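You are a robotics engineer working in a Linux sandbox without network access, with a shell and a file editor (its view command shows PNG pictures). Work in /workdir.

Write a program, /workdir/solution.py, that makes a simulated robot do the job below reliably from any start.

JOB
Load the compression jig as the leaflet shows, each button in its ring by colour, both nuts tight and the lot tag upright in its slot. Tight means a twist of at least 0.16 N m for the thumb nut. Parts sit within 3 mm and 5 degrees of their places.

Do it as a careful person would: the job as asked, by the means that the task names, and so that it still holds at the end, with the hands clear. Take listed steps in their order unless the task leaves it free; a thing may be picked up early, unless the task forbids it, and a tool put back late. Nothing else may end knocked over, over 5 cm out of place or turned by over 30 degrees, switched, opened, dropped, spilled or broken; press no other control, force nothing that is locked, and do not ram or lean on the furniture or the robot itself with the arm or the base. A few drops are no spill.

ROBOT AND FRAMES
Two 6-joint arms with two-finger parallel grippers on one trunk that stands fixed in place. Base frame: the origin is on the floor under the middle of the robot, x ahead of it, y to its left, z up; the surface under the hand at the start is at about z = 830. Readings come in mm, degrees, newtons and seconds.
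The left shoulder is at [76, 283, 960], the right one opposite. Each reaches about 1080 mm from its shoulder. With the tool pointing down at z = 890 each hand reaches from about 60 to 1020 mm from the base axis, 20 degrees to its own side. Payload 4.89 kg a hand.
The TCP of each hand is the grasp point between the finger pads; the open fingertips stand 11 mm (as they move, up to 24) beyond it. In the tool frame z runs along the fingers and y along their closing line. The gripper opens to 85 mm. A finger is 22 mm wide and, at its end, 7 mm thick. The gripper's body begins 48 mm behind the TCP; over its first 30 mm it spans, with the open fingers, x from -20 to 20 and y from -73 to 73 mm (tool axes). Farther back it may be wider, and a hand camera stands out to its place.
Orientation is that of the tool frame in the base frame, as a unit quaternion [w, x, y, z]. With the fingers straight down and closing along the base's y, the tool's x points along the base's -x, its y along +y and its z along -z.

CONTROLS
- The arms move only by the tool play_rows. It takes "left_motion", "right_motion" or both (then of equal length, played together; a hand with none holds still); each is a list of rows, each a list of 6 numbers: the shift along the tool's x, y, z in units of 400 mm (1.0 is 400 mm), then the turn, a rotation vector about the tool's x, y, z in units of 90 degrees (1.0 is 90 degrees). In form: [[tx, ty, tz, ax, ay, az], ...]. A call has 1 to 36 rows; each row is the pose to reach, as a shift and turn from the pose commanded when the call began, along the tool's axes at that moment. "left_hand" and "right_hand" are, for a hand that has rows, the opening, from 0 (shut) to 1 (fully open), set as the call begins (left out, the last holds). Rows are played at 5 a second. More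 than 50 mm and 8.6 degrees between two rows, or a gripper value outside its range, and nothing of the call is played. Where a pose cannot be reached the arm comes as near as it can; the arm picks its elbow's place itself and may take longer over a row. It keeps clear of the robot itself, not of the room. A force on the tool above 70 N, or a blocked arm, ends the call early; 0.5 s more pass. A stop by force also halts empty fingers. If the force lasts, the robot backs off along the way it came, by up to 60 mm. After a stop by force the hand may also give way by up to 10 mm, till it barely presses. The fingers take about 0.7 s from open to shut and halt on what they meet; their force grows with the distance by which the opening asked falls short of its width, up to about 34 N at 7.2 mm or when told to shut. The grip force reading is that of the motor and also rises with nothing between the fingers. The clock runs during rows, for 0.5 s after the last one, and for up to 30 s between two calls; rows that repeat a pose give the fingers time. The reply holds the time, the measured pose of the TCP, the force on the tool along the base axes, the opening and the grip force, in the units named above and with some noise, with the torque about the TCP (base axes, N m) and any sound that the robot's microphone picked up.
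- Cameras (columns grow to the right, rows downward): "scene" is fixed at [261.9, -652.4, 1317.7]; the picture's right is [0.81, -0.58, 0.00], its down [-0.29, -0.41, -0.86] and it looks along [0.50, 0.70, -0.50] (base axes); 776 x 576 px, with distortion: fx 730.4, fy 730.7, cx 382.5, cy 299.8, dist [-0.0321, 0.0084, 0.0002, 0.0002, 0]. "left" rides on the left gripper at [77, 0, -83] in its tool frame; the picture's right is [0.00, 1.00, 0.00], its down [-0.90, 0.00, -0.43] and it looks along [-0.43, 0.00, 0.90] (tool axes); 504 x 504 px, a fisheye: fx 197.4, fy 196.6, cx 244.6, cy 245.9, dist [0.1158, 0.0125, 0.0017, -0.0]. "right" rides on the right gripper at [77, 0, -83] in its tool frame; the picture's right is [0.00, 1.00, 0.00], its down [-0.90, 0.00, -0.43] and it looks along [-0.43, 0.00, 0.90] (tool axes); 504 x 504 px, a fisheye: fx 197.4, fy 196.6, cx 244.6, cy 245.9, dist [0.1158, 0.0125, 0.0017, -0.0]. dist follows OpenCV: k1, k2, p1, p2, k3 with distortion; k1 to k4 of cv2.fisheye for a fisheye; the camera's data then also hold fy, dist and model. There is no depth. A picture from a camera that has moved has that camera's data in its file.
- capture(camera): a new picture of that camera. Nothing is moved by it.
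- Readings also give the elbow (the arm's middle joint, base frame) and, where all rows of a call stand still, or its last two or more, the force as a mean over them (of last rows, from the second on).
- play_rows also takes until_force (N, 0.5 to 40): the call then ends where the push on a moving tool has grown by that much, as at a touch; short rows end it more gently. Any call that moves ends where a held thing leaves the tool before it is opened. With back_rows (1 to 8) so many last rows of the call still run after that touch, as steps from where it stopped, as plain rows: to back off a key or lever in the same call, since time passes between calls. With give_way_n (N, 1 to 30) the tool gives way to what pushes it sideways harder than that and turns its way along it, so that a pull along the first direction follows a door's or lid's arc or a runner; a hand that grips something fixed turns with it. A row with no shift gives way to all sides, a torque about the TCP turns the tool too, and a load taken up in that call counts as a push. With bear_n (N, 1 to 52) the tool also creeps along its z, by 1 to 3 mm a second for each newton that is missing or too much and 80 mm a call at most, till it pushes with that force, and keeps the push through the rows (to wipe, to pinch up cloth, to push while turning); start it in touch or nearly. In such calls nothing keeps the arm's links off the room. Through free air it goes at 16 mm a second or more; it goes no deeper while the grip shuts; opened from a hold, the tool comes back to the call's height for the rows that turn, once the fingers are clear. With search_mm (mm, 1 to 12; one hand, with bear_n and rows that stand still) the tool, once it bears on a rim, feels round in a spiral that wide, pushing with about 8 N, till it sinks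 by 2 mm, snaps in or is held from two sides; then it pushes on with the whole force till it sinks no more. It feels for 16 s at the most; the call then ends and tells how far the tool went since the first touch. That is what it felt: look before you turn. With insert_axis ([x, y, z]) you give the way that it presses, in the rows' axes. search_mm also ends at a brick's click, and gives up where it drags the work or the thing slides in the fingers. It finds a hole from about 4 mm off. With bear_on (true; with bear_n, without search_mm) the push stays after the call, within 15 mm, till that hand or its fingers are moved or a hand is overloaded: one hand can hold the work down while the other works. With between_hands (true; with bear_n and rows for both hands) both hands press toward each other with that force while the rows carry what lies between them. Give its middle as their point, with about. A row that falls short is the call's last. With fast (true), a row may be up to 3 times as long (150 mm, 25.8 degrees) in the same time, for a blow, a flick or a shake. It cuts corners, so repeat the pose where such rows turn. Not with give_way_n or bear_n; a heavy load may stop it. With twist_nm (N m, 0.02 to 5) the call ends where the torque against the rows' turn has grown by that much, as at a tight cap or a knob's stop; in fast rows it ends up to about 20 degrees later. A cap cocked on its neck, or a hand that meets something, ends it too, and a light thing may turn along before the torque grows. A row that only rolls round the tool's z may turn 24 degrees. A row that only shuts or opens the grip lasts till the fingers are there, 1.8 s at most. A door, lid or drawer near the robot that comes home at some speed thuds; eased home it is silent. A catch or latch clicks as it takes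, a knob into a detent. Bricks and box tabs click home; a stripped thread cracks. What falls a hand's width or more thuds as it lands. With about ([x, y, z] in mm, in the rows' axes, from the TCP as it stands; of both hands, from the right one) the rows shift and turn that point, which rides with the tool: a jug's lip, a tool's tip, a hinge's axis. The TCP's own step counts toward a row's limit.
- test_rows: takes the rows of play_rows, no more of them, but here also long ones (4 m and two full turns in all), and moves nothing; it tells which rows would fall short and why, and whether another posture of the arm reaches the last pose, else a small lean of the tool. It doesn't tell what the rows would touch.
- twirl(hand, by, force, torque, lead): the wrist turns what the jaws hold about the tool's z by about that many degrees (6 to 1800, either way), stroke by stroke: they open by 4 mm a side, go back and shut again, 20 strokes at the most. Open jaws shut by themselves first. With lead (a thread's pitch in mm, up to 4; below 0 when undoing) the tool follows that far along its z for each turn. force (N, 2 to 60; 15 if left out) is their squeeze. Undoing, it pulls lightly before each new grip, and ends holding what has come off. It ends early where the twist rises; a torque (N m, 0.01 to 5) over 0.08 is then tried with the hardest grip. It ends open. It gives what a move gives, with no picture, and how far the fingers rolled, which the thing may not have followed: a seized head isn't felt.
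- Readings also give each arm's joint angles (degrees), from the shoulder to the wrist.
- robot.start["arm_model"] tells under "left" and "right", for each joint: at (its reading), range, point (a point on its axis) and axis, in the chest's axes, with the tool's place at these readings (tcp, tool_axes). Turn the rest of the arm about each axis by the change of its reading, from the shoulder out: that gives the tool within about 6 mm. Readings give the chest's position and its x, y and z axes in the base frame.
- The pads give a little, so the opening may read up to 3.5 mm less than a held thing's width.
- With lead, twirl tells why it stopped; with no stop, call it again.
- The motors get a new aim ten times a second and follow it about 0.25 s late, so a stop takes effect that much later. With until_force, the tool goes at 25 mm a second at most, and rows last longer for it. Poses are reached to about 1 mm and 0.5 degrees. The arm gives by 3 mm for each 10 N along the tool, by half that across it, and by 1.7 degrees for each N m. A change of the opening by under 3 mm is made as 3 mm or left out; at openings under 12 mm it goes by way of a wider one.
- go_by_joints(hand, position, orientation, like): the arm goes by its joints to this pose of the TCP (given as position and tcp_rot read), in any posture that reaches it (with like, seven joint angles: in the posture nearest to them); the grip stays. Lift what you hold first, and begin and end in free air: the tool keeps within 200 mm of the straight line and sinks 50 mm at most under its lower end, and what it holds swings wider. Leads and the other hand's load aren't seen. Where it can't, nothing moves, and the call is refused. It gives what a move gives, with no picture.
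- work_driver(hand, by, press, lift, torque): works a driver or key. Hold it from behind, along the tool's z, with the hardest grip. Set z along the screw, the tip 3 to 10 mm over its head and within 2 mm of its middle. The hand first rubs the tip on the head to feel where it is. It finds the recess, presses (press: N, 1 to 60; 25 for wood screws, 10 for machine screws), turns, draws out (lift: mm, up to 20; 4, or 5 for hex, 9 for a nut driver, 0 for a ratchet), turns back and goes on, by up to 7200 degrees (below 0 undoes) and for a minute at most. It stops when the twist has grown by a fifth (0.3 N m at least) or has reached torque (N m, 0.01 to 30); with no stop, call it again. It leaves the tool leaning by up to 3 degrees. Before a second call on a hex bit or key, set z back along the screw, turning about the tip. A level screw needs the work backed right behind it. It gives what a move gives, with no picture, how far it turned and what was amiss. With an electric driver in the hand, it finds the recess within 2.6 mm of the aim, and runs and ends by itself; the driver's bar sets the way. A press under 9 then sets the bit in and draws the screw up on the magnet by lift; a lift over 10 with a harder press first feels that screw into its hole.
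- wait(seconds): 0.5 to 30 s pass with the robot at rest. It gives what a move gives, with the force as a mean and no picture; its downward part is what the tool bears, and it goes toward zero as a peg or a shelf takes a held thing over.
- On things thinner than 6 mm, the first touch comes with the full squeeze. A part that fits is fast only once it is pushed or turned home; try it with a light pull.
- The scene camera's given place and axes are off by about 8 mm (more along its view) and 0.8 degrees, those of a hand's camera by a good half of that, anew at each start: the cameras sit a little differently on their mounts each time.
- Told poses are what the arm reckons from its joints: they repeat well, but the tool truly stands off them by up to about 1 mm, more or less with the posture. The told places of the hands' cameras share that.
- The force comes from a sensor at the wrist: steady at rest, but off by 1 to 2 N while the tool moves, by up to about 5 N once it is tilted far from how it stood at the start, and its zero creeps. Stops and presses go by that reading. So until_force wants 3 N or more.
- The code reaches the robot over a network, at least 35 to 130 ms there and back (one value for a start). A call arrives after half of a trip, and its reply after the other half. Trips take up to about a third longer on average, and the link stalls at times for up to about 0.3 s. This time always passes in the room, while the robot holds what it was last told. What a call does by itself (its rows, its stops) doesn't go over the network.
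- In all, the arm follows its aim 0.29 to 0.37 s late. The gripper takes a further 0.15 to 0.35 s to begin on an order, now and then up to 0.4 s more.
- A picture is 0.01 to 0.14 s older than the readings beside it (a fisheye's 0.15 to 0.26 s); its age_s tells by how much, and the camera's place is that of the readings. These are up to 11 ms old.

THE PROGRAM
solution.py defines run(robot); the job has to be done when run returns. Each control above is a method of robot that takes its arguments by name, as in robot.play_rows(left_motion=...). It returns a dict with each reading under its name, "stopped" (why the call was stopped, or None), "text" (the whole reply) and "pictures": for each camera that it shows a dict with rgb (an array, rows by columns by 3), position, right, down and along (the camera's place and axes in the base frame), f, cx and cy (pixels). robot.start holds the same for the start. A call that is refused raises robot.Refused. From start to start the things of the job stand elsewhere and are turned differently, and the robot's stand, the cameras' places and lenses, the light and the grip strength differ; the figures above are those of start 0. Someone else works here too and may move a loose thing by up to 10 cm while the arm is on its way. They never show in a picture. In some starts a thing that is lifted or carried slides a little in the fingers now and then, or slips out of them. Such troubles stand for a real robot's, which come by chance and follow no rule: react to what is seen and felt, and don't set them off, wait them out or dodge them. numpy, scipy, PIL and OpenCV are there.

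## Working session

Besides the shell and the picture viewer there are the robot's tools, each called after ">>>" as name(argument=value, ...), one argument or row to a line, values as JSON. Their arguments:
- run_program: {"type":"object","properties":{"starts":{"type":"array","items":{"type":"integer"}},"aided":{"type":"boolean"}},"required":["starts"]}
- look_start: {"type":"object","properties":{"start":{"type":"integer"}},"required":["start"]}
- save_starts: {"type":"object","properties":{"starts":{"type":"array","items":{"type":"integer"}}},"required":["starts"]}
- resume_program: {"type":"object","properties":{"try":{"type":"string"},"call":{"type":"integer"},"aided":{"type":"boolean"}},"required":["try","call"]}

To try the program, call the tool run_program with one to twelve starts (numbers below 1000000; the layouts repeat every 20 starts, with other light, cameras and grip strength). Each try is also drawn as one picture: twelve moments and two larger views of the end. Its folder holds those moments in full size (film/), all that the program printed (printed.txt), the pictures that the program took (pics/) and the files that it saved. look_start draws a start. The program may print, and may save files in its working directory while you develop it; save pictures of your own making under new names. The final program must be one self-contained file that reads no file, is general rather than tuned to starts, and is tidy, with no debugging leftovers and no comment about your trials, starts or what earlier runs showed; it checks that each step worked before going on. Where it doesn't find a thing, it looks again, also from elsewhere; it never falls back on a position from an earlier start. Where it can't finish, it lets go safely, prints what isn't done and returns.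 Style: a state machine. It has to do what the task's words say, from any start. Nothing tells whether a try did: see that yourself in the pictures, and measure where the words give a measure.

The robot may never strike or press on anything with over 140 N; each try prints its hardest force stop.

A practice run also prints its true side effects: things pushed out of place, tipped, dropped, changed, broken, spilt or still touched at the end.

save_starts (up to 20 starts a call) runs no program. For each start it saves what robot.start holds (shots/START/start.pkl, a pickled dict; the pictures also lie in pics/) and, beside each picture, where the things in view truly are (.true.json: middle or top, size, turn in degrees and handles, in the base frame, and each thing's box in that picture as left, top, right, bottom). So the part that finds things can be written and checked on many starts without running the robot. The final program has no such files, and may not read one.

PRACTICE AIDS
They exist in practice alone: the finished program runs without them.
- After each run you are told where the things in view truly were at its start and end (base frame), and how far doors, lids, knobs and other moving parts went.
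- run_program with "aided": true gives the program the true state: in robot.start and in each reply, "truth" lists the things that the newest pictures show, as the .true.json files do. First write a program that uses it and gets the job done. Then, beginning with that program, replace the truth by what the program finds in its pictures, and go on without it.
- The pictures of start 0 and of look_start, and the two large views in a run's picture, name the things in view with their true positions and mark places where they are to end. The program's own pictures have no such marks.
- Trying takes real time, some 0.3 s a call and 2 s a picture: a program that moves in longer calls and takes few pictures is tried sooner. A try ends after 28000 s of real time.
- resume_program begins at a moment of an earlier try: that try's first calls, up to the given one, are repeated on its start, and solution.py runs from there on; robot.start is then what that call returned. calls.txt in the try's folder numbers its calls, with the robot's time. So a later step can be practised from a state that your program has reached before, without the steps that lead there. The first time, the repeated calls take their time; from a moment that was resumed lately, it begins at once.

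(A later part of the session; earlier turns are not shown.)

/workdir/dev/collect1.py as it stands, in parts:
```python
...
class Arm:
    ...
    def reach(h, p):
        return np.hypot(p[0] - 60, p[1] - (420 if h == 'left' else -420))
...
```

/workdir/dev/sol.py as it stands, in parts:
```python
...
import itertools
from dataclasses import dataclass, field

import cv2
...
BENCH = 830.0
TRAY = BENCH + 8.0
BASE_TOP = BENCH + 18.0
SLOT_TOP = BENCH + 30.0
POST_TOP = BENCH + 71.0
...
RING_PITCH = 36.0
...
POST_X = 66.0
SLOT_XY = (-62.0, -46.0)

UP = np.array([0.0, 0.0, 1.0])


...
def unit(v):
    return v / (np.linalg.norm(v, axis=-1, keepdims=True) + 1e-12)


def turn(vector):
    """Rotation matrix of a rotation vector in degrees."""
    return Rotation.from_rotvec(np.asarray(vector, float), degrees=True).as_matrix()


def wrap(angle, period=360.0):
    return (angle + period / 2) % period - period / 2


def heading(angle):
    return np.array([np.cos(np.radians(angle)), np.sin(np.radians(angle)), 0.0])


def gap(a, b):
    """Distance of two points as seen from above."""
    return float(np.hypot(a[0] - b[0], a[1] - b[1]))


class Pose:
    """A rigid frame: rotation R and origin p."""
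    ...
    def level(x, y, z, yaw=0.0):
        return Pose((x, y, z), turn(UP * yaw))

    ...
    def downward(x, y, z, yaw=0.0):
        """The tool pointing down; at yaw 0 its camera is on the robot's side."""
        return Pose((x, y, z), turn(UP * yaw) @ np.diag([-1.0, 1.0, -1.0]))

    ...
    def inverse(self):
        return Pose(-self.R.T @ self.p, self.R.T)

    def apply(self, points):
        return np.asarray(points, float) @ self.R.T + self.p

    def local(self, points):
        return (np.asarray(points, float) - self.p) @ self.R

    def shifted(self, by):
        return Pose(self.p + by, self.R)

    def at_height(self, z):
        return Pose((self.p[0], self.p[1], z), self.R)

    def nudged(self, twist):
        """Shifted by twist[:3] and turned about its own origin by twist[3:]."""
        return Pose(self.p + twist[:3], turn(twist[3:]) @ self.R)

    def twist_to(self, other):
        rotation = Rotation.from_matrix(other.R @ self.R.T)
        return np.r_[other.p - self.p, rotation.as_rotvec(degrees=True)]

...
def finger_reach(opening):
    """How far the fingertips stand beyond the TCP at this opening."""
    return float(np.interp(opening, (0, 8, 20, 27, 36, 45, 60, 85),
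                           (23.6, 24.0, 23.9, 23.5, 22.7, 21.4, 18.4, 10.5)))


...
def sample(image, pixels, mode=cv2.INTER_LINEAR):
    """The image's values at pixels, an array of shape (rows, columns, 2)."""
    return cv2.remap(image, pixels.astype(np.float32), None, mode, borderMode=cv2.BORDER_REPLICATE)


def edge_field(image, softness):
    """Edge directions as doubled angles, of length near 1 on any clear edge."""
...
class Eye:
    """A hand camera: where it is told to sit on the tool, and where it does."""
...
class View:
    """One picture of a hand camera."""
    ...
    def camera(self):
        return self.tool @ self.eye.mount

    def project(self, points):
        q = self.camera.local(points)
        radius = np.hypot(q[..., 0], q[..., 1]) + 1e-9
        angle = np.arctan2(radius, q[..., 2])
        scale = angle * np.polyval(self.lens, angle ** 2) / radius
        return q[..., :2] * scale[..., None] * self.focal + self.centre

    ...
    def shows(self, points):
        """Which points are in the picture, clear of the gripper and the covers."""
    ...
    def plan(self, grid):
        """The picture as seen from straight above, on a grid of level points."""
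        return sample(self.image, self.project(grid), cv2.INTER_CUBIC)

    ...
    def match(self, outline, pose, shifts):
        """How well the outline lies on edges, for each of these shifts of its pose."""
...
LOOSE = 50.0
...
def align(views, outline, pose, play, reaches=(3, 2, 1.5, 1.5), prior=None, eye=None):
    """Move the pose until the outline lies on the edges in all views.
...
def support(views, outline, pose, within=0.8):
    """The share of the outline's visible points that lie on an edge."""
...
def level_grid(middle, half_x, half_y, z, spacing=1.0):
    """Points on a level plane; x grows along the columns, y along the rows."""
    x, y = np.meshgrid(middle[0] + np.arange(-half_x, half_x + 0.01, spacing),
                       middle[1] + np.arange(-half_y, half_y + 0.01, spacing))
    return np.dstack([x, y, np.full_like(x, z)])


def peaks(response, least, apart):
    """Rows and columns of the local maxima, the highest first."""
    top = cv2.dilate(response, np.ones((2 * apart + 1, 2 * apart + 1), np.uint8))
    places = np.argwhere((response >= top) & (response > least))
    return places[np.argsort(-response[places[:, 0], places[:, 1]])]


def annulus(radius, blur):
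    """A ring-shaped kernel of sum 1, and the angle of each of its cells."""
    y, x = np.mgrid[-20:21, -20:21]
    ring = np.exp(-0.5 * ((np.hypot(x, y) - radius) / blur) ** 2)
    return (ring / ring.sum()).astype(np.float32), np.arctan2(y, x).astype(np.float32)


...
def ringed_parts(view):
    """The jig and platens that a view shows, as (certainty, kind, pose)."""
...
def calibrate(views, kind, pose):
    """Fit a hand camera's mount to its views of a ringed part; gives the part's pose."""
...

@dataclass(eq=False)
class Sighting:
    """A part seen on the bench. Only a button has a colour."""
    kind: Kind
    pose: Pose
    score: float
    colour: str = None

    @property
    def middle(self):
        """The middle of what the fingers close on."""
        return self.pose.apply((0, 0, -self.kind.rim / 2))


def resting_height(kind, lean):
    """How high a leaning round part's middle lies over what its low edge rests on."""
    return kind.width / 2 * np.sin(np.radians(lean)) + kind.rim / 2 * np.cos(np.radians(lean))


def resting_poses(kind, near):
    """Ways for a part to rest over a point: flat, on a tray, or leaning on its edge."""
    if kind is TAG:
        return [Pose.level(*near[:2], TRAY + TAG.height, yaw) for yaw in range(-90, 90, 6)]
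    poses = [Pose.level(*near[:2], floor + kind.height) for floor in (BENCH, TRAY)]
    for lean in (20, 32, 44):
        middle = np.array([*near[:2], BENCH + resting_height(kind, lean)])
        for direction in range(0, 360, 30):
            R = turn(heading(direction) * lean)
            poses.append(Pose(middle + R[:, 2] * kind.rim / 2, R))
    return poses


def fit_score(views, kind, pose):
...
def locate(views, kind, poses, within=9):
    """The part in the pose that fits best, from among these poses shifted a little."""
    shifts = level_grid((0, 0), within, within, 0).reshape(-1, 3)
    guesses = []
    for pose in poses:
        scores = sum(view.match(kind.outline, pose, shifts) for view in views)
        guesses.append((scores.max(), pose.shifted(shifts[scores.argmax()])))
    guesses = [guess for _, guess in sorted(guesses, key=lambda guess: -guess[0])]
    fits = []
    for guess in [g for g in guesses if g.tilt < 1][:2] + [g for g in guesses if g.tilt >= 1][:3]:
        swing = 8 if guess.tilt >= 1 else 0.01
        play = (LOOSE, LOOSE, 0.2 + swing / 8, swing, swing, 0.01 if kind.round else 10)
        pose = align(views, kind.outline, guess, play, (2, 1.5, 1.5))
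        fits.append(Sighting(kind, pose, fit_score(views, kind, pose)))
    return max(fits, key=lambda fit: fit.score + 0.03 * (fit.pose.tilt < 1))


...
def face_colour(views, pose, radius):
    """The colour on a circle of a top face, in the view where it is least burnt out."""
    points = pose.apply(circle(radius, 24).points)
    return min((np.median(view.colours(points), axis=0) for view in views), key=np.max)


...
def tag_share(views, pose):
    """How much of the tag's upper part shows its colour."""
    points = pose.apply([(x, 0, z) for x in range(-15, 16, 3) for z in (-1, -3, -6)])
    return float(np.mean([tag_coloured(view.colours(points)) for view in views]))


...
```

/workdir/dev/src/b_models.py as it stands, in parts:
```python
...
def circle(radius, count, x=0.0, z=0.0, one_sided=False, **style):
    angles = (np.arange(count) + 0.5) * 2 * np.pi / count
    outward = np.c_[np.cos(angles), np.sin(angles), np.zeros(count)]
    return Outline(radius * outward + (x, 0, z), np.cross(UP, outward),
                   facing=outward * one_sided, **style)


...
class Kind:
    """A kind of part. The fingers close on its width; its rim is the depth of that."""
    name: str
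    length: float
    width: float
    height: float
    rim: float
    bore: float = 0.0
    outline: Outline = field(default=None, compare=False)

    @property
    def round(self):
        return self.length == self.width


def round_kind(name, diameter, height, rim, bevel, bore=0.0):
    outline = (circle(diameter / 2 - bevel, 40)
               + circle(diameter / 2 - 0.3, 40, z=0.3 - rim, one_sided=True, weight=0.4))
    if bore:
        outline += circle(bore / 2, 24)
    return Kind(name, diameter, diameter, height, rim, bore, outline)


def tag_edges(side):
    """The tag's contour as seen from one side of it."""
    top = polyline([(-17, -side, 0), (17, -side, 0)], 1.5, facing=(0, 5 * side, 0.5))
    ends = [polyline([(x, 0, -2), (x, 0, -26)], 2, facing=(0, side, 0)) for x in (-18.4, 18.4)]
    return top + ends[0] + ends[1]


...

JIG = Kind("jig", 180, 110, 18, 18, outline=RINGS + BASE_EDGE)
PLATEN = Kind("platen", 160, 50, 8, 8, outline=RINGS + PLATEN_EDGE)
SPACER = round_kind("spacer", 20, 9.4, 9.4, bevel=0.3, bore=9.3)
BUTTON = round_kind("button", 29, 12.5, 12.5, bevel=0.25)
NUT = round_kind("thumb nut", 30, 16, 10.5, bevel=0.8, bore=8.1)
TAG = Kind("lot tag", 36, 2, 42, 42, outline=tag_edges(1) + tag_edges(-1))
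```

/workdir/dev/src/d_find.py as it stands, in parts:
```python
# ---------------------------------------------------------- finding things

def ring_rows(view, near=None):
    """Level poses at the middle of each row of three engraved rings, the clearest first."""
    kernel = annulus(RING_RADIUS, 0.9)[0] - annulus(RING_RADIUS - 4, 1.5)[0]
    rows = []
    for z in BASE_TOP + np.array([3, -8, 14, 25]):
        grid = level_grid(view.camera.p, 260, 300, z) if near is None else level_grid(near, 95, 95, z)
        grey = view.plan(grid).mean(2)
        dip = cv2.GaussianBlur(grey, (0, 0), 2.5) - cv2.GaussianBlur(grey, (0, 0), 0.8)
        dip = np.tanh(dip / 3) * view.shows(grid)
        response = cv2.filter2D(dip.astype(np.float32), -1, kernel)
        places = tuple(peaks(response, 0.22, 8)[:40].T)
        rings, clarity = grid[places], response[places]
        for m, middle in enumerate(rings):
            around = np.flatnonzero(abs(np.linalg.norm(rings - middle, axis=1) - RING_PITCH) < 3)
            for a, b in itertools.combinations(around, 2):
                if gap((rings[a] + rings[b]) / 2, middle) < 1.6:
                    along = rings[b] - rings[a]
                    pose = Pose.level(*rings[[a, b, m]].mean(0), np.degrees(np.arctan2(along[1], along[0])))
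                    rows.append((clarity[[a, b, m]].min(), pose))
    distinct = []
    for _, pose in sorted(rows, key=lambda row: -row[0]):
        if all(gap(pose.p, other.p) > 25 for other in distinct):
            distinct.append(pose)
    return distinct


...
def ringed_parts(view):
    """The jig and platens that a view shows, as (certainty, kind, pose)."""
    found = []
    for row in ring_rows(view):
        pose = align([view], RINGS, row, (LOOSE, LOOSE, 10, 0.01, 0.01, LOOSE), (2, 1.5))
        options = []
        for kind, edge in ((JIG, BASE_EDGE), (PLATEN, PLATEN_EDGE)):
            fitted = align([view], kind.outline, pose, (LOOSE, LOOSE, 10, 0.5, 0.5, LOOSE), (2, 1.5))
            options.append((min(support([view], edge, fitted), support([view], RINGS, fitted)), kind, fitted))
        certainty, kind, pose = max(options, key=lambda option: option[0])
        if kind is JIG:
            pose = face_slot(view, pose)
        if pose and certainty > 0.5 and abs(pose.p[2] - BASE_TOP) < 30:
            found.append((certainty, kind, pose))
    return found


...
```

```bash
cd /workdir/dev
python - <<'EOF'
p='src/b_models.py'; s=open(p).read()
s=s.replace('''    """A kind of part. The fingers close on its width; its rim is the depth of that."""
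    name: str
    length: float
    width: float
    height: float
    rim: float
''','''    """A kind of part. The fingers close on its width, down to a depth under its top.

    The rim is how far down from the top it has that width.
    """
    name: str
    length: float
    width: float
    height: float
    rim: float
    depth: float = 0.0
''')
s=s.replace('def round_kind(name, diameter, height, rim, bevel, bore=0.0):','def round_kind(name, diameter, height, rim, depth, bevel, bore=0.0):')
s=s.replace('return Kind(name, diameter, diameter, height, rim, bore, outline)','return Kind(name, diameter, diameter, height, rim, depth, bore, outline)')
s=s.replace('Kind("platen", 160, 50, 8, 8, outline','Kind("platen", 160, 50, 8, rim=8, depth=11, outline')
s=s.replace('Kind("jig", 180, 110, 18, 18, outline','Kind("jig", 180, 110, 18, rim=18, outline')
s=s.replace('"spacer", 20, 9.4, 9.4,','"spacer", 20, 9.4, rim=9.4, depth=8,')
s=s.replace('"button", 29, 12.5, 12.5,','"button", 29, 12.5, rim=12.5, depth=11,')
s=s.replace('"thumb nut", 30, 16, 10.5,','"thumb nut", 30, 16, rim=10.5, depth=11.5,')
s=s.replace('"lot tag", 36, 2, 42, 42,','"lot tag", 36, 2, 42, rim=20, depth=18,')
s+='''
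@dataclass(eq=False)
class Step:
    """A step of the leaflet: a part, and its seat's place and floor on the jig."""
    kind: Kind
    x: float
    y: float
    floor: float
    colour: str = None

    @property
    def seat(self):
        return Pose.level(self.x, self.y, self.floor + self.kind.height - BASE_TOP)

    def __str__(self):
        name = f"{self.colour} {self.kind.name}" if self.colour else self.kind.name
        return f"{name} at {self.x:+.0f} mm, {self.floor - BASE_TOP:.0f} mm over the base"


def leaflet():
    """The steps in their order; the colours run from the slot's end."""
    steps, floor = [], BASE_TOP
    for colours in (("pink", "white", "blue"), ("red", "yellow", "green")):
        steps += [Step(SPACER, x, 0, floor) for x in (-POST_X, POST_X)]
        steps += [Step(BUTTON, RING_PITCH * (i - 1), 0, floor, colour) for i, colour in enumerate(colours)]
        steps.append(Step(PLATEN, 0, 0, floor + BUTTON.height))
        floor += BUTTON.height + PLATEN.height
    steps += [Step(NUT, x, 0, floor) for x in (-POST_X, POST_X)]
    return steps + [Step(TAG, *SLOT_XY, BASE_TOP)]


'''
s=s.replace("tag_edges(-1))\n\n\n\n@dataclass","tag_edges(-1))\n\n\n@dataclass")
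open(p,'w').write(s)

p='src/d_find.py'; s=open(p).read()
s=s.replace('''# ---------------------------------------------------------- finding things

''','''# ---------------------------------------------------------- finding things

@dataclass(eq=False)
class Sighting:
    """A part as it was seen, and how well its outline fitted. Only a button has a colour."""
    kind: Kind
    pose: Pose
    score: float
    colour: str = None

    @property
    def middle(self):
        """The middle of what the fingers close on."""
        return self.pose.apply((0, 0, -self.kind.rim / 2))

    def overlaps(self, point, margin=0.0):
        x, y, _ = self.pose.local((*point[:2], self.pose.p[2]))
        return abs(x) < self.kind.length / 2 + margin and abs(y) < self.kind.width / 2 + margin


def distinct(sightings, apart):
    """The best of the sightings at each place."""
    ranked = sorted(sightings, key=lambda sighting: -sighting.score)
    return [a for i, a in enumerate(ranked) if all(gap(a.middle, b.middle) > apart for b in ranked[:i])]


''')
s=s.replace('''    distinct = []
    for _, pose in sorted(rows, key=lambda row: -row[0]):
        if all(gap(pose.p, other.p) > 25 for other in distinct):
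            distinct.append(pose)
    return distinct
''','''    return [row.pose for row in distinct(rows, 25)]
''')
s=s.replace("rows.append((clarity[[a, b, m]].min(), pose))","rows.append(Sighting(PLATEN, pose, clarity[[a, b, m]].min()))")
s=s.replace('"""The jig and platens that a view shows, as (certainty, kind, pose)."""','"""The jig and the platens that a view shows."""')
s=s.replace("found.append((certainty, kind, pose))","found.append(Sighting(kind, pose, certainty))")
open(p,'w').write(s)
EOF
cat > src/e_round.py <<'EOF'
def resting_height(kind, lean):
    """How high a leaning round part's middle lies over what its low edge rests on."""
    return kind.width / 2 * np.sin(np.radians(lean)) + kind.rim / 2 * np.cos(np.radians(lean))


def resting_poses(kind, near, floors):
    """Ways for a part to rest over a point: flat on a floor, or leaning from the lowest."""
    if kind is TAG:
        return [Pose.level(*near[:2], TRAY + TAG.height, yaw) for yaw in range(-90, 90, 6)]
    poses = [Pose.level(*near[:2], floor + kind.height) for floor in floors]
    for lean in (20, 32, 44):
        middle = np.array([*near[:2], min(floors) + resting_height(kind, lean)])
        for direction in range(0, 360, 30):
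            R = turn(heading(direction) * lean)
            poses.append(Pose(middle + R[:, 2] * kind.rim / 2, R))
    return poses


def fit_score(view, kind, pose):
    return float(view.match(kind.outline, pose, np.zeros((1, 3)))[0])


def locate(views, kind, poses, within):
    """The part in the pose that fits best, from among these poses shifted a little."""
    shifts = level_grid((0, 0), within, within, 0).reshape(-1, 3)
    guesses = []
    for pose in poses:
        scores = sum(view.match(kind.outline, pose, shifts) for view in views)
        guesses.append((scores.max(), pose.shifted(shifts[scores.argmax()])))
    guesses = [guess for _, guess in sorted(guesses, key=lambda guess: -guess[0])]
    fits = []
    for guess in [g for g in guesses if g.tilt < 1][:2] + [g for g in guesses if g.tilt >= 1][:3]:
        swing = 8 if guess.tilt >= 1 else 0.01
        play = (LOOSE, LOOSE, 0.2 + swing / 8, swing, swing, 0.01 if kind.round else 10)
        pose = align(views, kind.outline, guess, play, (2, 1.5, 1.5))
        scores = [fit_score(view, kind, pose) for view in views]
        fits.append(Sighting(kind, pose, (np.mean(scores) + min(scores)) / 2))
    return max(fits, key=lambda fit: fit.score + 0.03 * (fit.pose.tilt < 1))


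def hue_and_saturation(colours):
    hsv = cv2.cvtColor(np.array(colours, np.float32, ndmin=3), cv2.COLOR_RGB2HSV)
    return hsv[..., 0].squeeze(), hsv[..., 1].squeeze()


def face_colour(views, pose, radius):
    """The colour on a circle of a top face, in the view where it is least burnt out."""
    points = pose.apply(circle(radius, 24).points)
    return min((np.median(view.colours(points), axis=0) for view in views), key=np.max)


def colour_name(colour):
    hue, saturation = hue_and_saturation(colour)
    if saturation < 0.15:
        return "white"
    if hue < 22 or hue > 290:
        return "red" if saturation > 0.47 else "pink"
    return "yellow" if hue < 85 else "green" if hue < 165 else "blue"


def hollow(views, pose):
    """Whether a top face has a dark hole near its middle."""
    points = pose.apply(level_grid((0, 0), 5, 5, 0).reshape(-1, 3))
    ring = pose.apply(circle(9, 24).points)
    return np.mean([view.colours(points).sum(1).min() / np.median(view.colours(ring).sum(1))
                    for view in views]) < 0.65


def identify_round(views, near, floors, kinds=(SPACER, BUTTON), within=9):
    """The round part near a point, if there is one; a button with a hole is a nut."""
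    found = max((locate(views, kind, resting_poses(kind, near, floors), within) for kind in kinds),
                key=lambda sighting: sighting.score)
    if found.kind is BUTTON and hollow(views, found.pose):
        found = locate(views, NUT, resting_poses(NUT, near, floors), within)
    colour = colour_name(face_colour(views, found.pose, (found.kind.width + found.kind.bore) / 4))
    if found.kind is BUTTON:
        found.colour = colour
    elif colour not in ("white", "yellow"):
        return None
    return found if found.score > 0.5 else None


def tag_coloured(colours):
    hue, saturation = hue_and_saturation(colours)
    return (hue > 9) & (hue < 26) & (saturation > 0.38)


def tag_share(views, pose):
    """How much of the tag's upper part shows its colour."""
    points = pose.apply([(x, 0, z) for x in range(-15, 16, 3) for z in (-1, -3, -6)])
    return float(np.mean([tag_coloured(view.colours(points)) for view in views]))


def identify_tag(views, near, within=15):
    tag = locate(views, TAG, resting_poses(TAG, near, ()), within)
    return tag if tag.score > 0.45 and tag_share(views, tag.pose) > 0.5 else None


def likely_places(view, z):
    """Where a view suggests a part at about this height, as (strength, kind, point)."""
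    grid = level_grid(view.camera.p, 270, 270, z)
    edges = edge_field(view.plan(grid), 3.0) * view.shows(grid)[..., None].astype(np.float32)
    places = []
    for kind in (SPACER, BUTTON):
        ring, angle = annulus(kind.width / 2, 1.2)
        response = (cv2.filter2D(edges[..., 0], -1, ring * np.cos(2 * angle))
                    + cv2.filter2D(edges[..., 1], -1, ring * np.sin(2 * angle)))
        places += [(response[r, c], kind, grid[r, c]) for r, c in peaks(response, 0.24, 10)]

    grid = grid[::2, ::2] + 25 * UP
    tinted = (tag_coloured(view.plan(grid).clip(0, 255)) & view.shows(grid)).astype(np.float32)
    response = cv2.GaussianBlur(tinted, (0, 0), 3.5) - cv2.GaussianBlur(tinted, (0, 0), 10)
    return places + [(response[r, c], TAG, grid[r, c]) for r, c in peaks(response, 0.08, 10)]


def loose_parts(views, floors_at, z=TRAY + 5):
    """The round parts and the tag that two or more of these views agree on."""
    places = [(*place, view) for view in views for place in likely_places(view, z)]
    found, tried = [], []
    for _, kind, point, view in sorted(places, key=lambda place: -place[0]):
        if any(k is kind and gap(point, p) < 9 for k, p in tried):
            continue
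        if not any(k is kind and v is not view and gap(point, p) < 14 for _, k, p, v in places):
            continue
        tried.append((kind, point))
        showing = [v for v in views if v.shows(level_grid(point, 14, 14, point[2], 14)).all()]
        showing.sort(key=lambda v: gap(v.camera.p, point))
        showing = showing[:2] + [v for v in showing[2:3] if gap(v.camera.p, point) < 220]
        if len(showing) >= 2:
            found.append(identify_tag(showing, point) if kind is TAG
                         else identify_round(showing, point, floors_at(point), (kind,)))
    return distinct(filter(None, found), 14)


def clutter(views, points):
    """How edgy the bench looks at the points; 1 where no view shows it."""
    total = count = 0
    for view in views:
        seen = view.shows(points) & (np.linalg.norm((points - view.camera.p)[..., :2], axis=-1) < 280)
        total = total + seen * np.linalg.norm(sample(view.edges, view.project(points)), axis=2)
        count = count + seen
    return np.where(count > 0, total / np.maximum(count, 1), 1.0)


EOF
cat > src/g_hand.py <<'EOF'
# ------------------------------------------------------------------- hands

class Setback(Exception):
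    """A step has not gone as planned."""


OVERHEAD = BENCH + 136
LOOKOUT = BENCH + 210
ROW_LIMIT = 36
TOUCH = 4.0

# The arm: both long links stretched, the wrist's sideways offset, its link, and the tool.
ARM_SPAN, WRIST_ASIDE, WRIST_LINK, TOOL_LENGTH = 817.0, 127.0, 100.0, 242.0


class Hand:
    """One arm with its gripper and its camera."""

    def __init__(self, robot, name):
        self.robot = robot
        self.name = name
        self.side = 1 if name == "left" else -1
        self.reading = robot.start
        self.shoulder = np.add(robot.start["chest position"], robot.start["arm_model"][name]["point"][0])
        self.eye = Eye(self.pose, robot.start["pictures"][name])

    def read(self, name):
        return self.reading[f"{self.name}_{name}"]

    @property
    def pose(self):
        w, x, y, z = self.read("tcp_rot")
        return Pose(self.read("position"), Rotation.from_quat([x, y, z, w]).as_matrix())

    @property
    def opening(self):
        return float(self.read("grip_width"))

    def spare_reach(self, pose):
        """By how much the arm could stretch farther than this pose needs."""
        wrist = pose.apply((0, 0, -TOOL_LENGTH)) - self.shoulder
        outward = unit(wrist * (1, 1, 0))
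        link = unit(np.array([-pose.R[2, 2], pose.R[:, 2] @ outward]))
        ahead = np.sqrt(max(gap(wrist, (0, 0)) ** 2 - WRIST_ASIDE ** 2, 0))
        return ARM_SPAN - np.linalg.norm((ahead, wrist[2]) - WRIST_LINK * link)

    def reaches(self, pose):
        return self.spare_reach(pose) > 6

    def nearest(self, pose):
        """The pose, drawn towards the shoulder as far as it is out of reach."""
        while not self.reaches(pose):
            pose = pose.shifted(2 * unit((self.shoulder - pose.p) * (1, 1, 0)))
        return pose

    def play(self, poses, opening=None, **options):
        """Run through the poses; gives whether a touch that was asked for ended that."""
        steps = [self.pose.inverse() @ pose for pose in poses]
        options[f"{self.name}_motion"] = [
            [*(step.p / 400), *(Rotation.from_matrix(step.R).as_rotvec(degrees=True) / 90)] for step in steps]
        if opening is not None:
            options[f"{self.name}_hand"] = float(np.clip(opening / 85, 0, 1))
        self.reading = self.robot.play_rows(**options)
        stopped = self.reading["stopped"]
        if stopped and "as was asked" not in stopped and "search_mm" not in options:
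            raise Setback(stopped)
        return bool(stopped)

    def move(self, goal, opening=None, settle=1, **options):
        """Go straight to the goal, easing in and out."""
        start = self.pose
        twist = start.twist_to(goal)
        count = int(1.5 * max(np.linalg.norm(twist[:3]) / 45, np.linalg.norm(twist[3:]) / 8.2)) + 1
        if count + settle > ROW_LIMIT:
            return (self.move(start.nudged(twist / 2), opening, 0, **options)
                    or self.move(goal, None, settle, **options))
        shares = np.arange(1, count + 1) / count
        poses = [start.nudged(twist * s * s * (3 - 2 * s)) for s in shares]
        return self.play(poses + [goal] * settle, opening, **options)

    def feel(self, goal, settle=1):
        """Go slowly to the goal; gives whether a touch came first."""
        return self.move(goal, settle=settle, until_force=TOUCH)

    def rise(self, z):
        if self.pose.p[2] < z - 2:
            self.move(self.nearest(self.pose.at_height(z)), settle=0)

    def travel(self, goal, opening=None, settle=3):
        """Rise to the goal's height or the clear one, and go across to the goal."""
        self.rise(min(goal.p[2], OVERHEAD))
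        if abs(goal.yaw - self.pose.yaw) > 150:
            self.move(Pose.downward(*(self.pose.p + goal.p) / 2, (self.pose.yaw + goal.yaw) / 2), settle=0)
        self.move(self.nearest(goal), opening, settle)

    def park(self):
        home = Pose.downward(430, 400 * self.side, LOOKOUT + 40)
        if gap(self.pose.p, home.p) > 10:
            self.travel(home, settle=0)

    def grip(self, opening):
        self.play([self.pose] * 3, opening)

    def look(self):
        picture = self.robot.capture(camera=self.name)["pictures"][self.name]
        return View(self.eye, picture, self.pose.p, self.opening)

    def look_from(self, point, z, yaw, opening=85):
        self.travel(Pose.downward(point[0], point[1], z, yaw), opening)
        return self.look()

    def look_around(self, point, yaws=(-50, 50)):
        """Close views of a point from several sides, the nearest side first."""
        ordered = sorted(yaws, reverse=self.pose.yaw > np.mean(yaws))
        return [self.look_from(point, OVERHEAD, yaw) for yaw in ordered]


EOF
```

```text
(no output)
```

```bash
cd /workdir/dev; python - <<'EOF'
p='src/g_hand.py'; s=open(p).read()
a=s.index('    def nearest(self, pose):'); b=s.index('    def play(self')
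s=s[:a]+'''    def nearest(self, pose):
        """The pose, leaning outward and then drawn back as far as it is out of reach."""
        outward = unit((pose.p - self.shoulder) * (1, 1, 0))
        while not self.reaches(pose):
            lean = np.cross(outward, UP) * (pose.tilt < 40)
            pose = pose.nudged(np.r_[-outward, lean])
        return pose

'''+s[b:]
s=s.replace('''    def look(self):''','''    def press(self, force, **options):
        """Push straight down until nothing gives, then take the push off."""
        rows = 2 if "search_mm" in options else 30
        self.play([self.pose] * rows, bear_n=force, insert_axis=list(-UP @ self.pose.R), **options)
        if "search_mm" not in options:
            self.move(self.pose.shifted(0.25 * force * UP))

    def twirl(self, by):
        """Screw on what is between the fingers; gives whether it has come tight."""
        self.reading = self.robot.twirl(hand=self.name, by=by, force=20, torque=NUT_TORQUE, lead=THREAD_PITCH)
        return "torque asked for" in (self.reading["stopped"] or "")

    def look(self):''')
open(p,'w').write(s)
p='src/a_geometry.py'; s=open(p).read()
s=s.replace('''SLOT_XY = (-62.0, -46.0)
''','''SLOT_XY = (-62.0, -46.0)
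THREAD_PITCH = 1.25
NUT_TORQUE = 0.28  # N m; tight is 0.16 or more
''').replace("from dataclasses import dataclass, field\n","from collections import Counter\nfrom dataclasses import dataclass, field\nfrom enum import Enum, auto\n")
open(p,'w').write(s)
p='src/b_models.py'; s=open(p).read()
s=s.replace("rim=20, depth=18","rim=15, depth=15")
open(p,'w').write(s)
EOF
cat > src/f_bench.py <<'EOF'
# --------------------------------------------------------------- the bench

class Bench:
    """What is known of the bench: the jig, the loose parts, and where there is room."""

    def __init__(self):
        self.views = []
        self.jig = None
        self.deck = BASE_TOP
        self.stock = []
        self.front = self.back = None

    def forget(self, point, within=15):
        self.stock = [part for part in self.stock if gap(part.middle, point) > within]

    def note(self, parts):
        for part in parts:
            self.forget(part.middle)
            self.stock.append(part)

    def floors_at(self, point):
        """The heights of what a part at this point may be lying on."""
        tops = [(Sighting(JIG, self.jig, 1), {BASE_TOP, self.deck})]
        tops += [(part, {part.pose.p[2]}) for part in self.stock if part.kind is PLATEN]
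        floors = {BENCH, TRAY}
        for top, heights in tops:
            if top.overlaps(point, -6):
                return sorted(heights)
            if top.overlaps(point):
                floors |= heights
        return sorted(floors)

    def tall_things(self):
        """Points that the upper parts of the fingers have to stay away from."""
        posts = list(self.jig.apply([(-POST_X, 0, 0), (POST_X, 0, 0)]))
        return posts + [part.middle for part in self.stock if part.kind is TAG]

    def clear_spots(self, kind, near):
        """Level poses on the bare bench with room for a part and the fingers, the nearest first."""
        spacing = 3
        half_x, half_y = kind.width / 2 + 35, kind.length / 2 + 35
        grid = level_grid(((self.front + self.back) / 2, 0), (self.back - self.front) / 2 + 100, 520,
                          BENCH, spacing)
        taken = clutter(self.views, grid) > 0.3
        for thing in self.stock + [Sighting(JIG, self.jig, 1)]:
            taken |= np.linalg.norm((grid - thing.middle)[..., :2], axis=2) < thing.kind.length / 2 + 15
        room = np.ones((int(2 * half_y / spacing), int(2 * half_x / spacing)), np.uint8)
        free = cv2.dilate(taken.astype(np.uint8), room) == 0
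        free &= (grid[..., 0] > self.front - 50) & (grid[..., 0] < self.back - 80)
        spots = sorted(grid[::3, ::3][free[::3, ::3]], key=lambda spot: gap(spot, near))
        return [Pose.level(*spot[:2], BENCH + kind.height, 90) for spot in spots]


def grasp_pose(part, yaw, aside=0.0, lean=0.0):
    """The tool's pose that has the fingers at their depth on either side of a part."""
    kind = part.kind
    flat_on_bench = part.pose.tilt < 10 and part.pose.p[2] - kind.height < BENCH + 4
    tips = max(part.pose.p[2] - kind.depth, (BENCH if flat_on_bench else TRAY) + 1.3)
    tool = Pose.downward(*(part.middle + aside * heading(yaw))[:2], tips, yaw)
    return tool @ Pose(R=turn((0, lean, 0))) @ Pose((0, 0, -finger_reach(kind.width)))


def grasp_opening(kind):
    return kind.width + 14


def both_ways(yaw):
    """The yaws along this line that the wrist can take with the camera not at the back."""
    yaw = wrap(yaw, 180)
    return [way for way in (yaw, yaw - np.copysign(180, yaw)) if abs(way) < 115]


def grasp_cost(part, grasp, views, tall_things):
    """How much seems to be in the way of the fingers."""
    inner, outer = part.kind.width / 2 + 4, grasp_opening(part.kind) / 2 + 11
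    pad = level_grid((0, (inner + outer) / 2), 13, (outer - inner) / 2, 0, 2)
    under_tool = Pose.level(*grasp.p[:2], part.middle[2] - 2, grasp.yaw)
    cost = np.mean(clutter(views, under_tool.apply(np.vstack([pad, -pad]))) ** 2)
    for x, y, _ in under_tool.local(tall_things):
        cost += abs(x) < 28 and abs(y) < 75
    return cost + 0.004 * abs(grasp.yaw) / 90 + 0.002 * gap(grasp.p, part.middle)


def grasps(part, views, tall_things):
    """The ways to take a part, the best first."""
    if part.kind is TAG:
        return [grasp_pose(part, yaw, lean=lean) for lean in (0, -12, 12, -24, 24, -34, 34, -42, 42)
                for yaw in both_ways(part.pose.yaw)]
    if part.kind is PLATEN:
        return [grasp_pose(part, yaw) for yaw in both_ways(part.pose.yaw)]
    if part.pose.tilt > 10:
        x, y, _ = part.pose.R[:, 2]
        return [grasp_pose(part, yaw) for yaw in both_ways(np.degrees(np.arctan2(y, x)))]
    options = [grasp_pose(part, yaw, aside) for yaw in range(-90, 91, 10) for aside in (0, -3, 3)]
    return sorted(options, key=lambda grasp: grasp_cost(part, grasp, views, tall_things))


def locate_held(view, kind, expected):
    """A held part that may have slid or turned between the pads; expected is in the tool's frame."""
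    tool = view.tool
    pivot = Pose((0, 0, finger_reach(kind.width) - kind.depth / 2))
    shifts = np.array([(x, 0, z) for x in np.arange(-8, 8.1, 0.5) for z in range(-4, 7, 2)])
    guesses = []
    for angle in range(-40, 41, 8) if kind.round else range(-12, 13, 3):
        pose = tool @ pivot @ Pose(R=turn((0, angle, 0))) @ pivot.inverse() @ expected
        scores = view.match(kind.outline, pose, shifts @ tool.R.T) - 0.01 * abs(shifts[:, 2])
        guesses.append((scores.max(), pose.shifted(tool.R @ shifts[scores.argmax()])))
    guess = max(guesses, key=lambda option: option[0])[1]
    play = (LOOSE, LOOSE, 0.3, 3, 3, 0.01) if kind.round else (LOOSE, LOOSE, 2, 3, 3, 3)
    pose = align([view], kind.outline, guess, play, (2, 1.5, 1.5))
    return Sighting(kind, pose, fit_score(view, kind, pose))


EOF
cat > src/h_job.py <<'EOF'
# ----------------------------------------------------------------- the job

class State(Enum):
    SURVEY = auto()
    NEXT = auto()
    FIND = auto()
    SEARCH = auto()
    PICK = auto()
    SET_ASIDE = auto()
    CARRY = auto()
    FIT = auto()
    TIGHTEN = auto()
    CHECK = auto()
    RECOVER = auto()
    FINISH = auto()
    DONE = auto()


SETBACKS_PER_STEP = 8
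SEARCHES_PER_STEP = 4


class Job:
    """The state machine; each state is the method of its name and gives the next state."""

    def __init__(self, robot):
        self.robot = robot
        self.hands = [Hand(robot, "left"), Hand(robot, "right")]
        self.hand = None
        self.bench = Bench()
        self.steps = leaflet()
        self.done = []
        self.step = None
        self.part = None
        self.views = []
        self.held = None
        self.lost_at = None
        self.blocked = []
        self.setbacks = Counter()
        self.searches = Counter()

    def run(self):
        state = State.SURVEY
        while state is not State.DONE:
            try:
                state = getattr(self, state.name.lower())()
            except (Setback, self.robot.Refused) as setback:
                print(f"{self.step or 'survey'}: {setback}")
                self.setbacks[self.step] += 1
                state = State.RECOVER if self.setbacks[self.step] < SETBACKS_PER_STEP else State.FINISH

    def use(self, hand):
        """Work with this hand, the other one being out of its way."""
        for other in self.hands:
            if other is not hand:
                other.park()
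        self.hand = hand
        return hand

    def nearest_hands(self, point):
        return sorted(self.hands, key=lambda hand: gap(hand.shoulder, point))

    # The states.

    def survey(self):
        """Look over the bench, calibrate both cameras and take stock."""
        bench = self.bench
        ringed = []
        for hand in self.hands:
            self.use(hand)
            views, seen = self.sweep(hand)
            bench.views += views
            ringed += seen
            within_reach = [part for part in distinct(seen, 40) if hand.reaches(
                Pose.downward(*part.middle[:2], OVERHEAD))]
            for part in sorted(within_reach, key=lambda part: (part.kind is PLATEN, part.middle[0])):
                if not hand.eye.calibrated:
                    self.calibrate_on(hand, part)
            if not hand.eye.calibrated:
                raise Setback(f"the {hand.name} camera could not be calibrated")
        self.take_stock(bench.views)
        if bench.jig is None:
            raise Setback("the jig was not found")
        places = [part.middle[0] for part in bench.stock] + [bench.jig.p[0]]
        bench.front, bench.back = min(places), max(places)
        return State.NEXT

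    def next(self):
        to_do = [step for step in self.steps if step not in self.done]
        if not to_do:
            return State.FINISH
        self.step = to_do[0]
        self.bench.deck = self.step.floor
        self.blocked = []
        return State.FIND

    def find(self):
        """Take a close look at the best sighting of the part that is needed."""
        wanted = [part for part in self.bench.stock
                  if (part.kind, part.colour) == (self.step.kind, self.step.colour)]
        if not wanted:
            return State.SEARCH
        guess = max(wanted, key=lambda part: (self.plan(part, self.hands)[2], part.score))
        self.use(self.plan(guess, self.hands)[0])
        self.bench.forget(guess.middle)
        self.lost_at = guess.middle
        self.views = self.hand.look_around(guess.middle)
        self.part = self.identify(self.views, guess)
        if self.part:
            self.bench.note([self.part])
            if (self.part.kind, self.part.colour) == (self.step.kind, self.step.colour):
                return State.PICK
        return State.FIND

    def search(self):
        """Look again for what is missing: first where it was lost, then everywhere."""
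        self.searches[self.step] += 1
        if self.searches[self.step] > SEARCHES_PER_STEP:
            print(f"{self.step}: the part was not found")
            return State.FINISH
        views = []
        if self.lost_at is not None:
            hand = self.use(self.nearest_hands(self.lost_at)[0])
            x, y = min(self.lost_at[0], self.bench.back - 20), self.lost_at[1]
            views = [hand.look_from((x + dx, y + dy), LOOKOUT - 20, yaw)
                     for dx, dy, yaw in ((0, -30, 90), (-90, -30, 90), (0, 0, 0), (-90, 30, -90), (0, 30, -90))]
            self.lost_at = None
        else:
            for hand in self.hands:
                views += self.sweep(self.use(hand), offset=40 * self.searches[self.step] % 160 - 60)[0]
        self.take_stock(views)
        return State.FIND

    def pick(self):
        """Come down over the part, look once more, and take it."""
        hand, kind = self.hand, self.part.kind
        grasp = self.plan(self.part, [hand])[1]
        hover = grasp.shifted((kind.depth + 12) * UP)
        hand.travel(hover.at_height(OVERHEAD), grasp_opening(kind), settle=0)
        if hand.feel(hover, settle=3):
            self.blocked.append(grasp)
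            raise Setback("something is in the way of the hand")
        view = hand.look()
        part = self.identify(self.views + [view], self.part, within=3)
        if part is None or part.kind is not kind:
            self.bench.forget(self.part.middle)
            raise Setback("the part is no longer where it was")
        replanned = abs(part.pose.tilt - self.part.pose.tilt) > 12
        grasp = grasp.shifted((part.middle - self.part.middle) * (1, 1, 0))
        self.part = part
        if replanned:
            self.views.append(view)
            return State.PICK
        hand.move(grasp.at_height(hover.p[2]))
        if hand.feel(grasp) and hand.pose.p[2] > grasp.p[2] + 2.5:
            self.blocked.append(grasp)
            raise Setback("something is in the way of the fingers")
        self.bench.forget(part.middle)
        self.held = self.in_tool(hand.pose, part)
        self.held.p[1] = 0.0
        hand.grip(0)
        hand.move(hand.pose.shifted(25 * UP), settle=3)
        level = self.check_hold()
        return State.CARRY if level and self.seating(hand, self.held) else State.SET_ASIDE

    def set_aside(self):
        """Lay the held part flat on the bare bench, where a hand that can seat it reaches it."""
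        hand, kind = self.hand, self.part.kind
        flat = self.in_tool(grasp_pose(Sighting(kind, Pose.level(0, 0, BENCH + kind.height), 1), 0),
                            Sighting(kind, Pose.level(0, 0, BENCH + kind.height), 1))
        fitter = next((h for h in [hand] + self.hands if self.seating(h, flat)), hand)
        for spot in self.bench.clear_spots(kind, hand.pose.p):
            over = Pose.downward(*spot.p[:2], OVERHEAD)
            if min(hand.spare_reach(over), fitter.spare_reach(over)) > 30:
                break
        else:
            raise Setback("there is no room to lay the part down")
        lean = np.degrees(np.arctan2(self.held.R[0, 2], -self.held.R[2, 2]))
        tool = Pose.downward(0, 0, 0, 0 if kind.round else np.copysign(90, hand.pose.yaw))
        tool = tool @ Pose(R=turn((0, np.clip(lean, -25, 25) if kind is NUT else 0, 0)))
        middle = (tool @ self.held).apply((0, 0, -kind.rim / 2))
        goal = tool.shifted(spot.p - UP * kind.rim / 2 - middle)
        hand.travel(goal.at_height(self.carrying_height()), settle=0)
        hand.move(goal.shifted(35 * UP), settle=0)
        if not hand.feel(goal.shifted(-4 * UP)):
            raise Setback("the bench was not felt")
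        self.let_go()
        self.bench.note([Sighting(kind, spot, 1, self.part.colour)])
        return State.FIND

    def carry(self):
        """Bring the part over its seat, and see how it is held and where the jig is."""
        hand = self.hand
        hand.travel(self.seating(hand, self.held).at_height(self.carrying_height()))
        return State.FIT if self.check_hold() and self.seating(hand, self.held) else State.SET_ASIDE

    def fit(self):
        """Lower the part into its seat."""
        hand, step = self.hand, self.step
        goal = self.seating(hand, self.held)
        entry = {BUTTON: step.floor, TAG: SLOT_TOP}.get(step.kind, POST_TOP) - step.floor
        hand.move(goal.at_height(hand.pose.p[2]))
        if hand.feel(goal.shifted((entry + 3) * UP)) and hand.pose.p[2] > goal.p[2] + entry + 4:
            raise Setback("something is in the way of the part")
        if step.kind is BUTTON:
            hand.feel(goal.shifted(-4 * UP))
        else:
            hand.press(8, give_way_n=3)
            if hand.pose.p[2] - goal.p[2] > entry - 2:
                hand.press(8, search_mm=4)
        short = hand.pose.p[2] - goal.p[2]
        if step.kind is NUT:
            self.held = None
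            return State.TIGHTEN
        if short > 4:
            raise Setback(f"the part stops {short:.0f} mm short of its seat")
        self.let_go()
        return State.CHECK

    def tighten(self):
        hand = self.hand
        post = hand.pose.p
        for _ in range(8):
            if hand.twirl(360):
                break
            hand.move(Pose.downward(*post[:2], hand.pose.p[2]))
        else:
            raise Setback("the nut does not come tight")
        hand.rise(OVERHEAD)
        return State.CHECK

    def check(self):
        hand, step = self.hand, self.step
        seat = self.bench.jig @ step.seat
        views = hand.look_around(seat.p, (-40, 40))
        fit = locate(views, step.kind, [seat], 4)
        self.checked = fit
        self.done.append(step)
        return State.NEXT

    def recover(self):
        """Get the hand clear, with or without its part."""
        hand = self.hand
        if self.step is None:
            return State.SURVEY
        if self.held is not None and not self.gripping():
            self.held, self.lost_at = None, hand.pose.p
        if self.held is not None:
            hand.rise(self.carrying_height())
            return State.SET_ASIDE
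        hand.rise(OVERHEAD)
        return State.FIND

    def finish(self):
        for hand in self.hands:
            hand.park()
        for step in self.steps:
            if step not in self.done:
                print(f"Not done: {step}")
        return State.DONE

    # Looking.

    def sweep(self, hand, offset=0):
        """Views over this hand's half of the bench, and the jig and platens in them."""
        views, ringed = [], []
        rows, places = [500, 690], [470, 310, 150, -10]
        for x in rows:
            for y in places:
                views.append(hand.look_from((x, hand.side * (y + offset)), LOOKOUT, -90 * hand.side))
                ringed += ringed_parts(views[-1])
            places.reverse()
            farthest = max((part.middle[0] for part in ringed), default=0)
            if len(rows) == 2 and x == rows[-1] and farthest > x + 70:
                rows.append(farthest - 10)
        return views, ringed

    def calibrate_on(self, hand, part):
        x, y, _ = part.middle
        views = [hand.look_from((x + dx, y + dy), OVERHEAD + dz, yaw) for dx, dy, dz, yaw in (
            (0, 0, 0, -85), (0, 0, 0, 0), (0, 0, 0, 85), (-40, 40, 40, 30), (-40, -40, -20, -30))]
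        top = BASE_TOP if part.kind is JIG else TRAY + 16
        pose = calibrate(views, part.kind, Pose.level(x, y, top, part.pose.yaw))
        if pose and part.kind is JIG:
            self.bench.jig = pose

    def take_stock(self, views):
        bench = self.bench
        ringed = distinct([part for view in views for part in ringed_parts(view)], 40)
        for part in ringed:
            if part.kind is JIG and bench.jig is None:
                bench.jig = part.pose.at_height(BASE_TOP)
        if bench.jig is not None:
            bench.note(part for part in ringed if part.kind is PLATEN and gap(part.middle, bench.jig.p) > 10)
            seats = [(bench.jig @ step.seat).p for step in self.done]
            bench.note(part for part in loose_parts(views, bench.floors_at)
                       if all(gap(part.middle, seat) > 5 for seat in seats))

    def identify(self, views, guess, within=9):
        """What these views show at the place of an earlier sighting."""
        if guess.kind is TAG:
            return identify_tag(views, guess.middle, within)
        if guess.kind is PLATEN:
            pose = align(views, PLATEN.outline, guess.pose, (LOOSE, LOOSE, 10, 3, 3, LOOSE), (5, 3, 2, 1.5))
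            score = min(support([view], PLATEN.outline, pose) for view in views)
            return Sighting(PLATEN, pose, score) if score > 0.5 else None
        return identify_round(views, guess.middle, self.bench.floors_at(guess.middle), within=within)

    def gripping(self):
        return -3.5 < self.hand.opening - self.part.kind.width < 2.5

    def check_hold(self):
        """See how the part sits between the fingers; gives whether it is square in them."""
        hand, kind = self.hand, self.part.kind
        if hand.opening < kind.width / 2 - 2:
            raise Setback("the fingers are empty")
        if kind is TAG:
            return True
        view = hand.look()
        seen = locate_held(view, kind, self.held)
        self.seen = seen
        square = self.gripping() and seen.pose.tilt < 7
        self.held = self.in_tool(view.tool, seen, level=square)
        return square

    # Planning.

    @staticmethod
    def in_tool(tool, part, level=False):
        """A part's pose in the tool's frame; a round part takes the tool's yaw."""
        R = part.pose.R
        if part.kind.round:
            axis = UP if level else R[:, 2]
            along = unit(np.cross(tool.R[:, 1], axis))
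            R = np.c_[along, np.cross(axis, along), axis]
        return tool.inverse() @ Pose(part.pose.p, R)

    def carrying_height(self):
        """The TCP's height at which the held part clears the jig."""
        return POST_TOP + 12 + self.part.kind.height + self.held.p[2]

    def seating(self, hand, held):
        """The tool's pose that has a part held like this in its seat, if the hand gets there."""
        seat = self.bench.jig @ self.step.seat
        seats = [Pose(seat.p)] if self.step.kind is NUT else [seat, seat @ Pose.level(0, 0, 0, 180)]
        poses = [seat @ held.inverse() for seat in seats]
        lift = (POST_TOP + 12 - self.step.floor) * UP
        poses = [pose for pose in poses if abs(pose.yaw) < 115 and hand.reaches(pose.shifted(lift))]
        return min(poses, key=lambda pose: abs(pose.yaw), default=None)

    def plan(self, part, hands):
        """A hand and its grasp for a part, and whether that hand can also seat it."""
        options = [grasp for grasp in grasps(part, self.views, self.bench.tall_things())
                   if not any(gap(grasp.p, b.p) < 2 + 3 * (abs(grasp.yaw - b.yaw) < 1)
                              and abs(wrap(grasp.yaw - b.yaw, 180)) < 15 for b in self.blocked)]
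        hands = [hand for hand in self.nearest_hands(part.middle) if hand in hands]
        able = [(hand, grasp) for grasp in options for hand in hands if hand.reaches(grasp.shifted(30 * UP))]
        if not able:
            self.blocked = []
            self.bench.forget(part.middle)
            raise Setback("no hand can take the part where it lies")
        for hand, grasp in able:
            if self.seating(hand, self.in_tool(grasp, part, level=True)):
                return hand, grasp, True
        return (*able[0], False)

    def let_go(self):
        hand = self.hand
        hand.grip(self.part.kind.width + 11)
        self.held = None
        hand.move(hand.pose.shifted(25 * UP), settle=0)
        hand.rise(OVERHEAD)


def run(robot):
    Job(robot).run()
EOF
cat > hook.py <<'EOF'


# ===== dev hooks =====
import pickle as _pk, time as _tm, traceback as _tb
np.set_printoptions(precision=1,suppress=True,linewidth=200)
_LOG=[]; _F=open('trace.txt','w'); _S={'state':'','job':None,'truth':None}
def _p(*a): print(*a,file=_F,flush=True)
class _Robot:
    def __init__(s,r): s.r=r; s.start=r.start; s.Refused=r.Refused; s.n=0
    def __getattr__(s,name):
        def call(**k):
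            out=getattr(s.r,name)(**k); s.n+=1
            if name=='capture': _S['pic']=out['pictures'][k['camera']]; _S['truth']=out.get('truth')
            else:
                h=k.get('hand') or ('left' if 'left_motion' in k else 'right'); st=out['stopped'] or ''
                _p('   %d %s %s'%(s.n,name[:5],h[0]),np.array(out[h+'_position']),'w',out[h+'_grip_width'],'F',np.array(out[h+'_contact_force']),{a:b for a,b in k.items() if a in('bear_n','search_mm','until_force')} or '',out.get('fingers rolled',''),'TOUCH' if 'as was asked' in st else st[:200])
            return out
        return call
_look=Hand.look
def _look2(self):
    v=_look(self); j=_S['job']; v.n=len(_LOG)
    _LOG.append(dict(hand=self.name,pic={k:x for k,x in _S['pic'].items() if k!='rgb'},p=self.pose.p,opening=self.opening,state=_S['state'],step=j.steps.index(j.step) if j.step else -1,truth=_S['truth'],call=j.robot.n,
        held=None if j.held is None else (j.held.p.copy(),j.held.R.copy()),kind=j.part and j.part.kind.name))
    return v
Hand.look=_look2
def _f(s): return 'None' if s is None else '%s %s %s tilt %.0f yaw %.1f s %.2f'%(s.kind.name,s.colour or '',s.middle,s.pose.tilt,s.pose.yaw,s.score)
def _wrap(name):
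    f=getattr(Job,name)
    def g(self):
        _S['state']=name; _p('== %s [%s] view %d cpu %.0f'%(name.upper(),self.step,len(_LOG),_tm.process_time()))
        try: return f(self)
        except Setback as e: _p('!! SETBACK',e); raise
        finally:
            if name in('survey','search'):
                if self.bench.jig: _p('  jig',self.bench.jig.p,'%.2f'%self.bench.jig.yaw)
                for s in self.bench.stock: _p('  stock',_f(s))
            if name in('find','pick'): _p('  part',_f(self.part))
            if name in('pick','carry') and self.held is not None: _p('  held',self.held.p,'tilt %.1f'%self.held.tilt)
    setattr(Job,name,g)
for _s in State:
    if _s is not State.DONE: _wrap(_s.name.lower())
def _trace(name):
    f=globals()[name]
    def g(*a,**k):
        r=f(*a,**k)
        if _S['state'] not in('survey','search'): _p('    %s ->'%name,_f(r))
        return r
    globals()[name]=g
for _n in('locate','locate_held'): _trace(_n)
def run(robot):
    j=Job(_Robot(robot)); _S['job']=j
    try: j.run()
    finally:
        _p('END cpu %.0f'%_tm.process_time())
        _pk.dump(dict(log=_LOG,eyes={h.name:[(m.p,m.R) for m in(h.eye.told_mount,h.eye.mount)] for h in j.hands},jig=j.bench.jig and (j.bench.jig.p,j.bench.jig.R)),open('log.pkl','wb'))
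EOF
cat > build.sh <<'EOF'
#!/bin/bash
# build.sh -> solution.py with dev hooks; build.sh final -> without
cd /workdir/dev; cat src/*.py > sol.py
if [ "$1" = final ]; then cp sol.py ../solution.py; else cat sol.py hook.py > ../solution.py; fi
python -m pyflakes sol.py 2>/dev/null || python -c "import sol"
EOF
./build.sh
```

```text
(no output)
```

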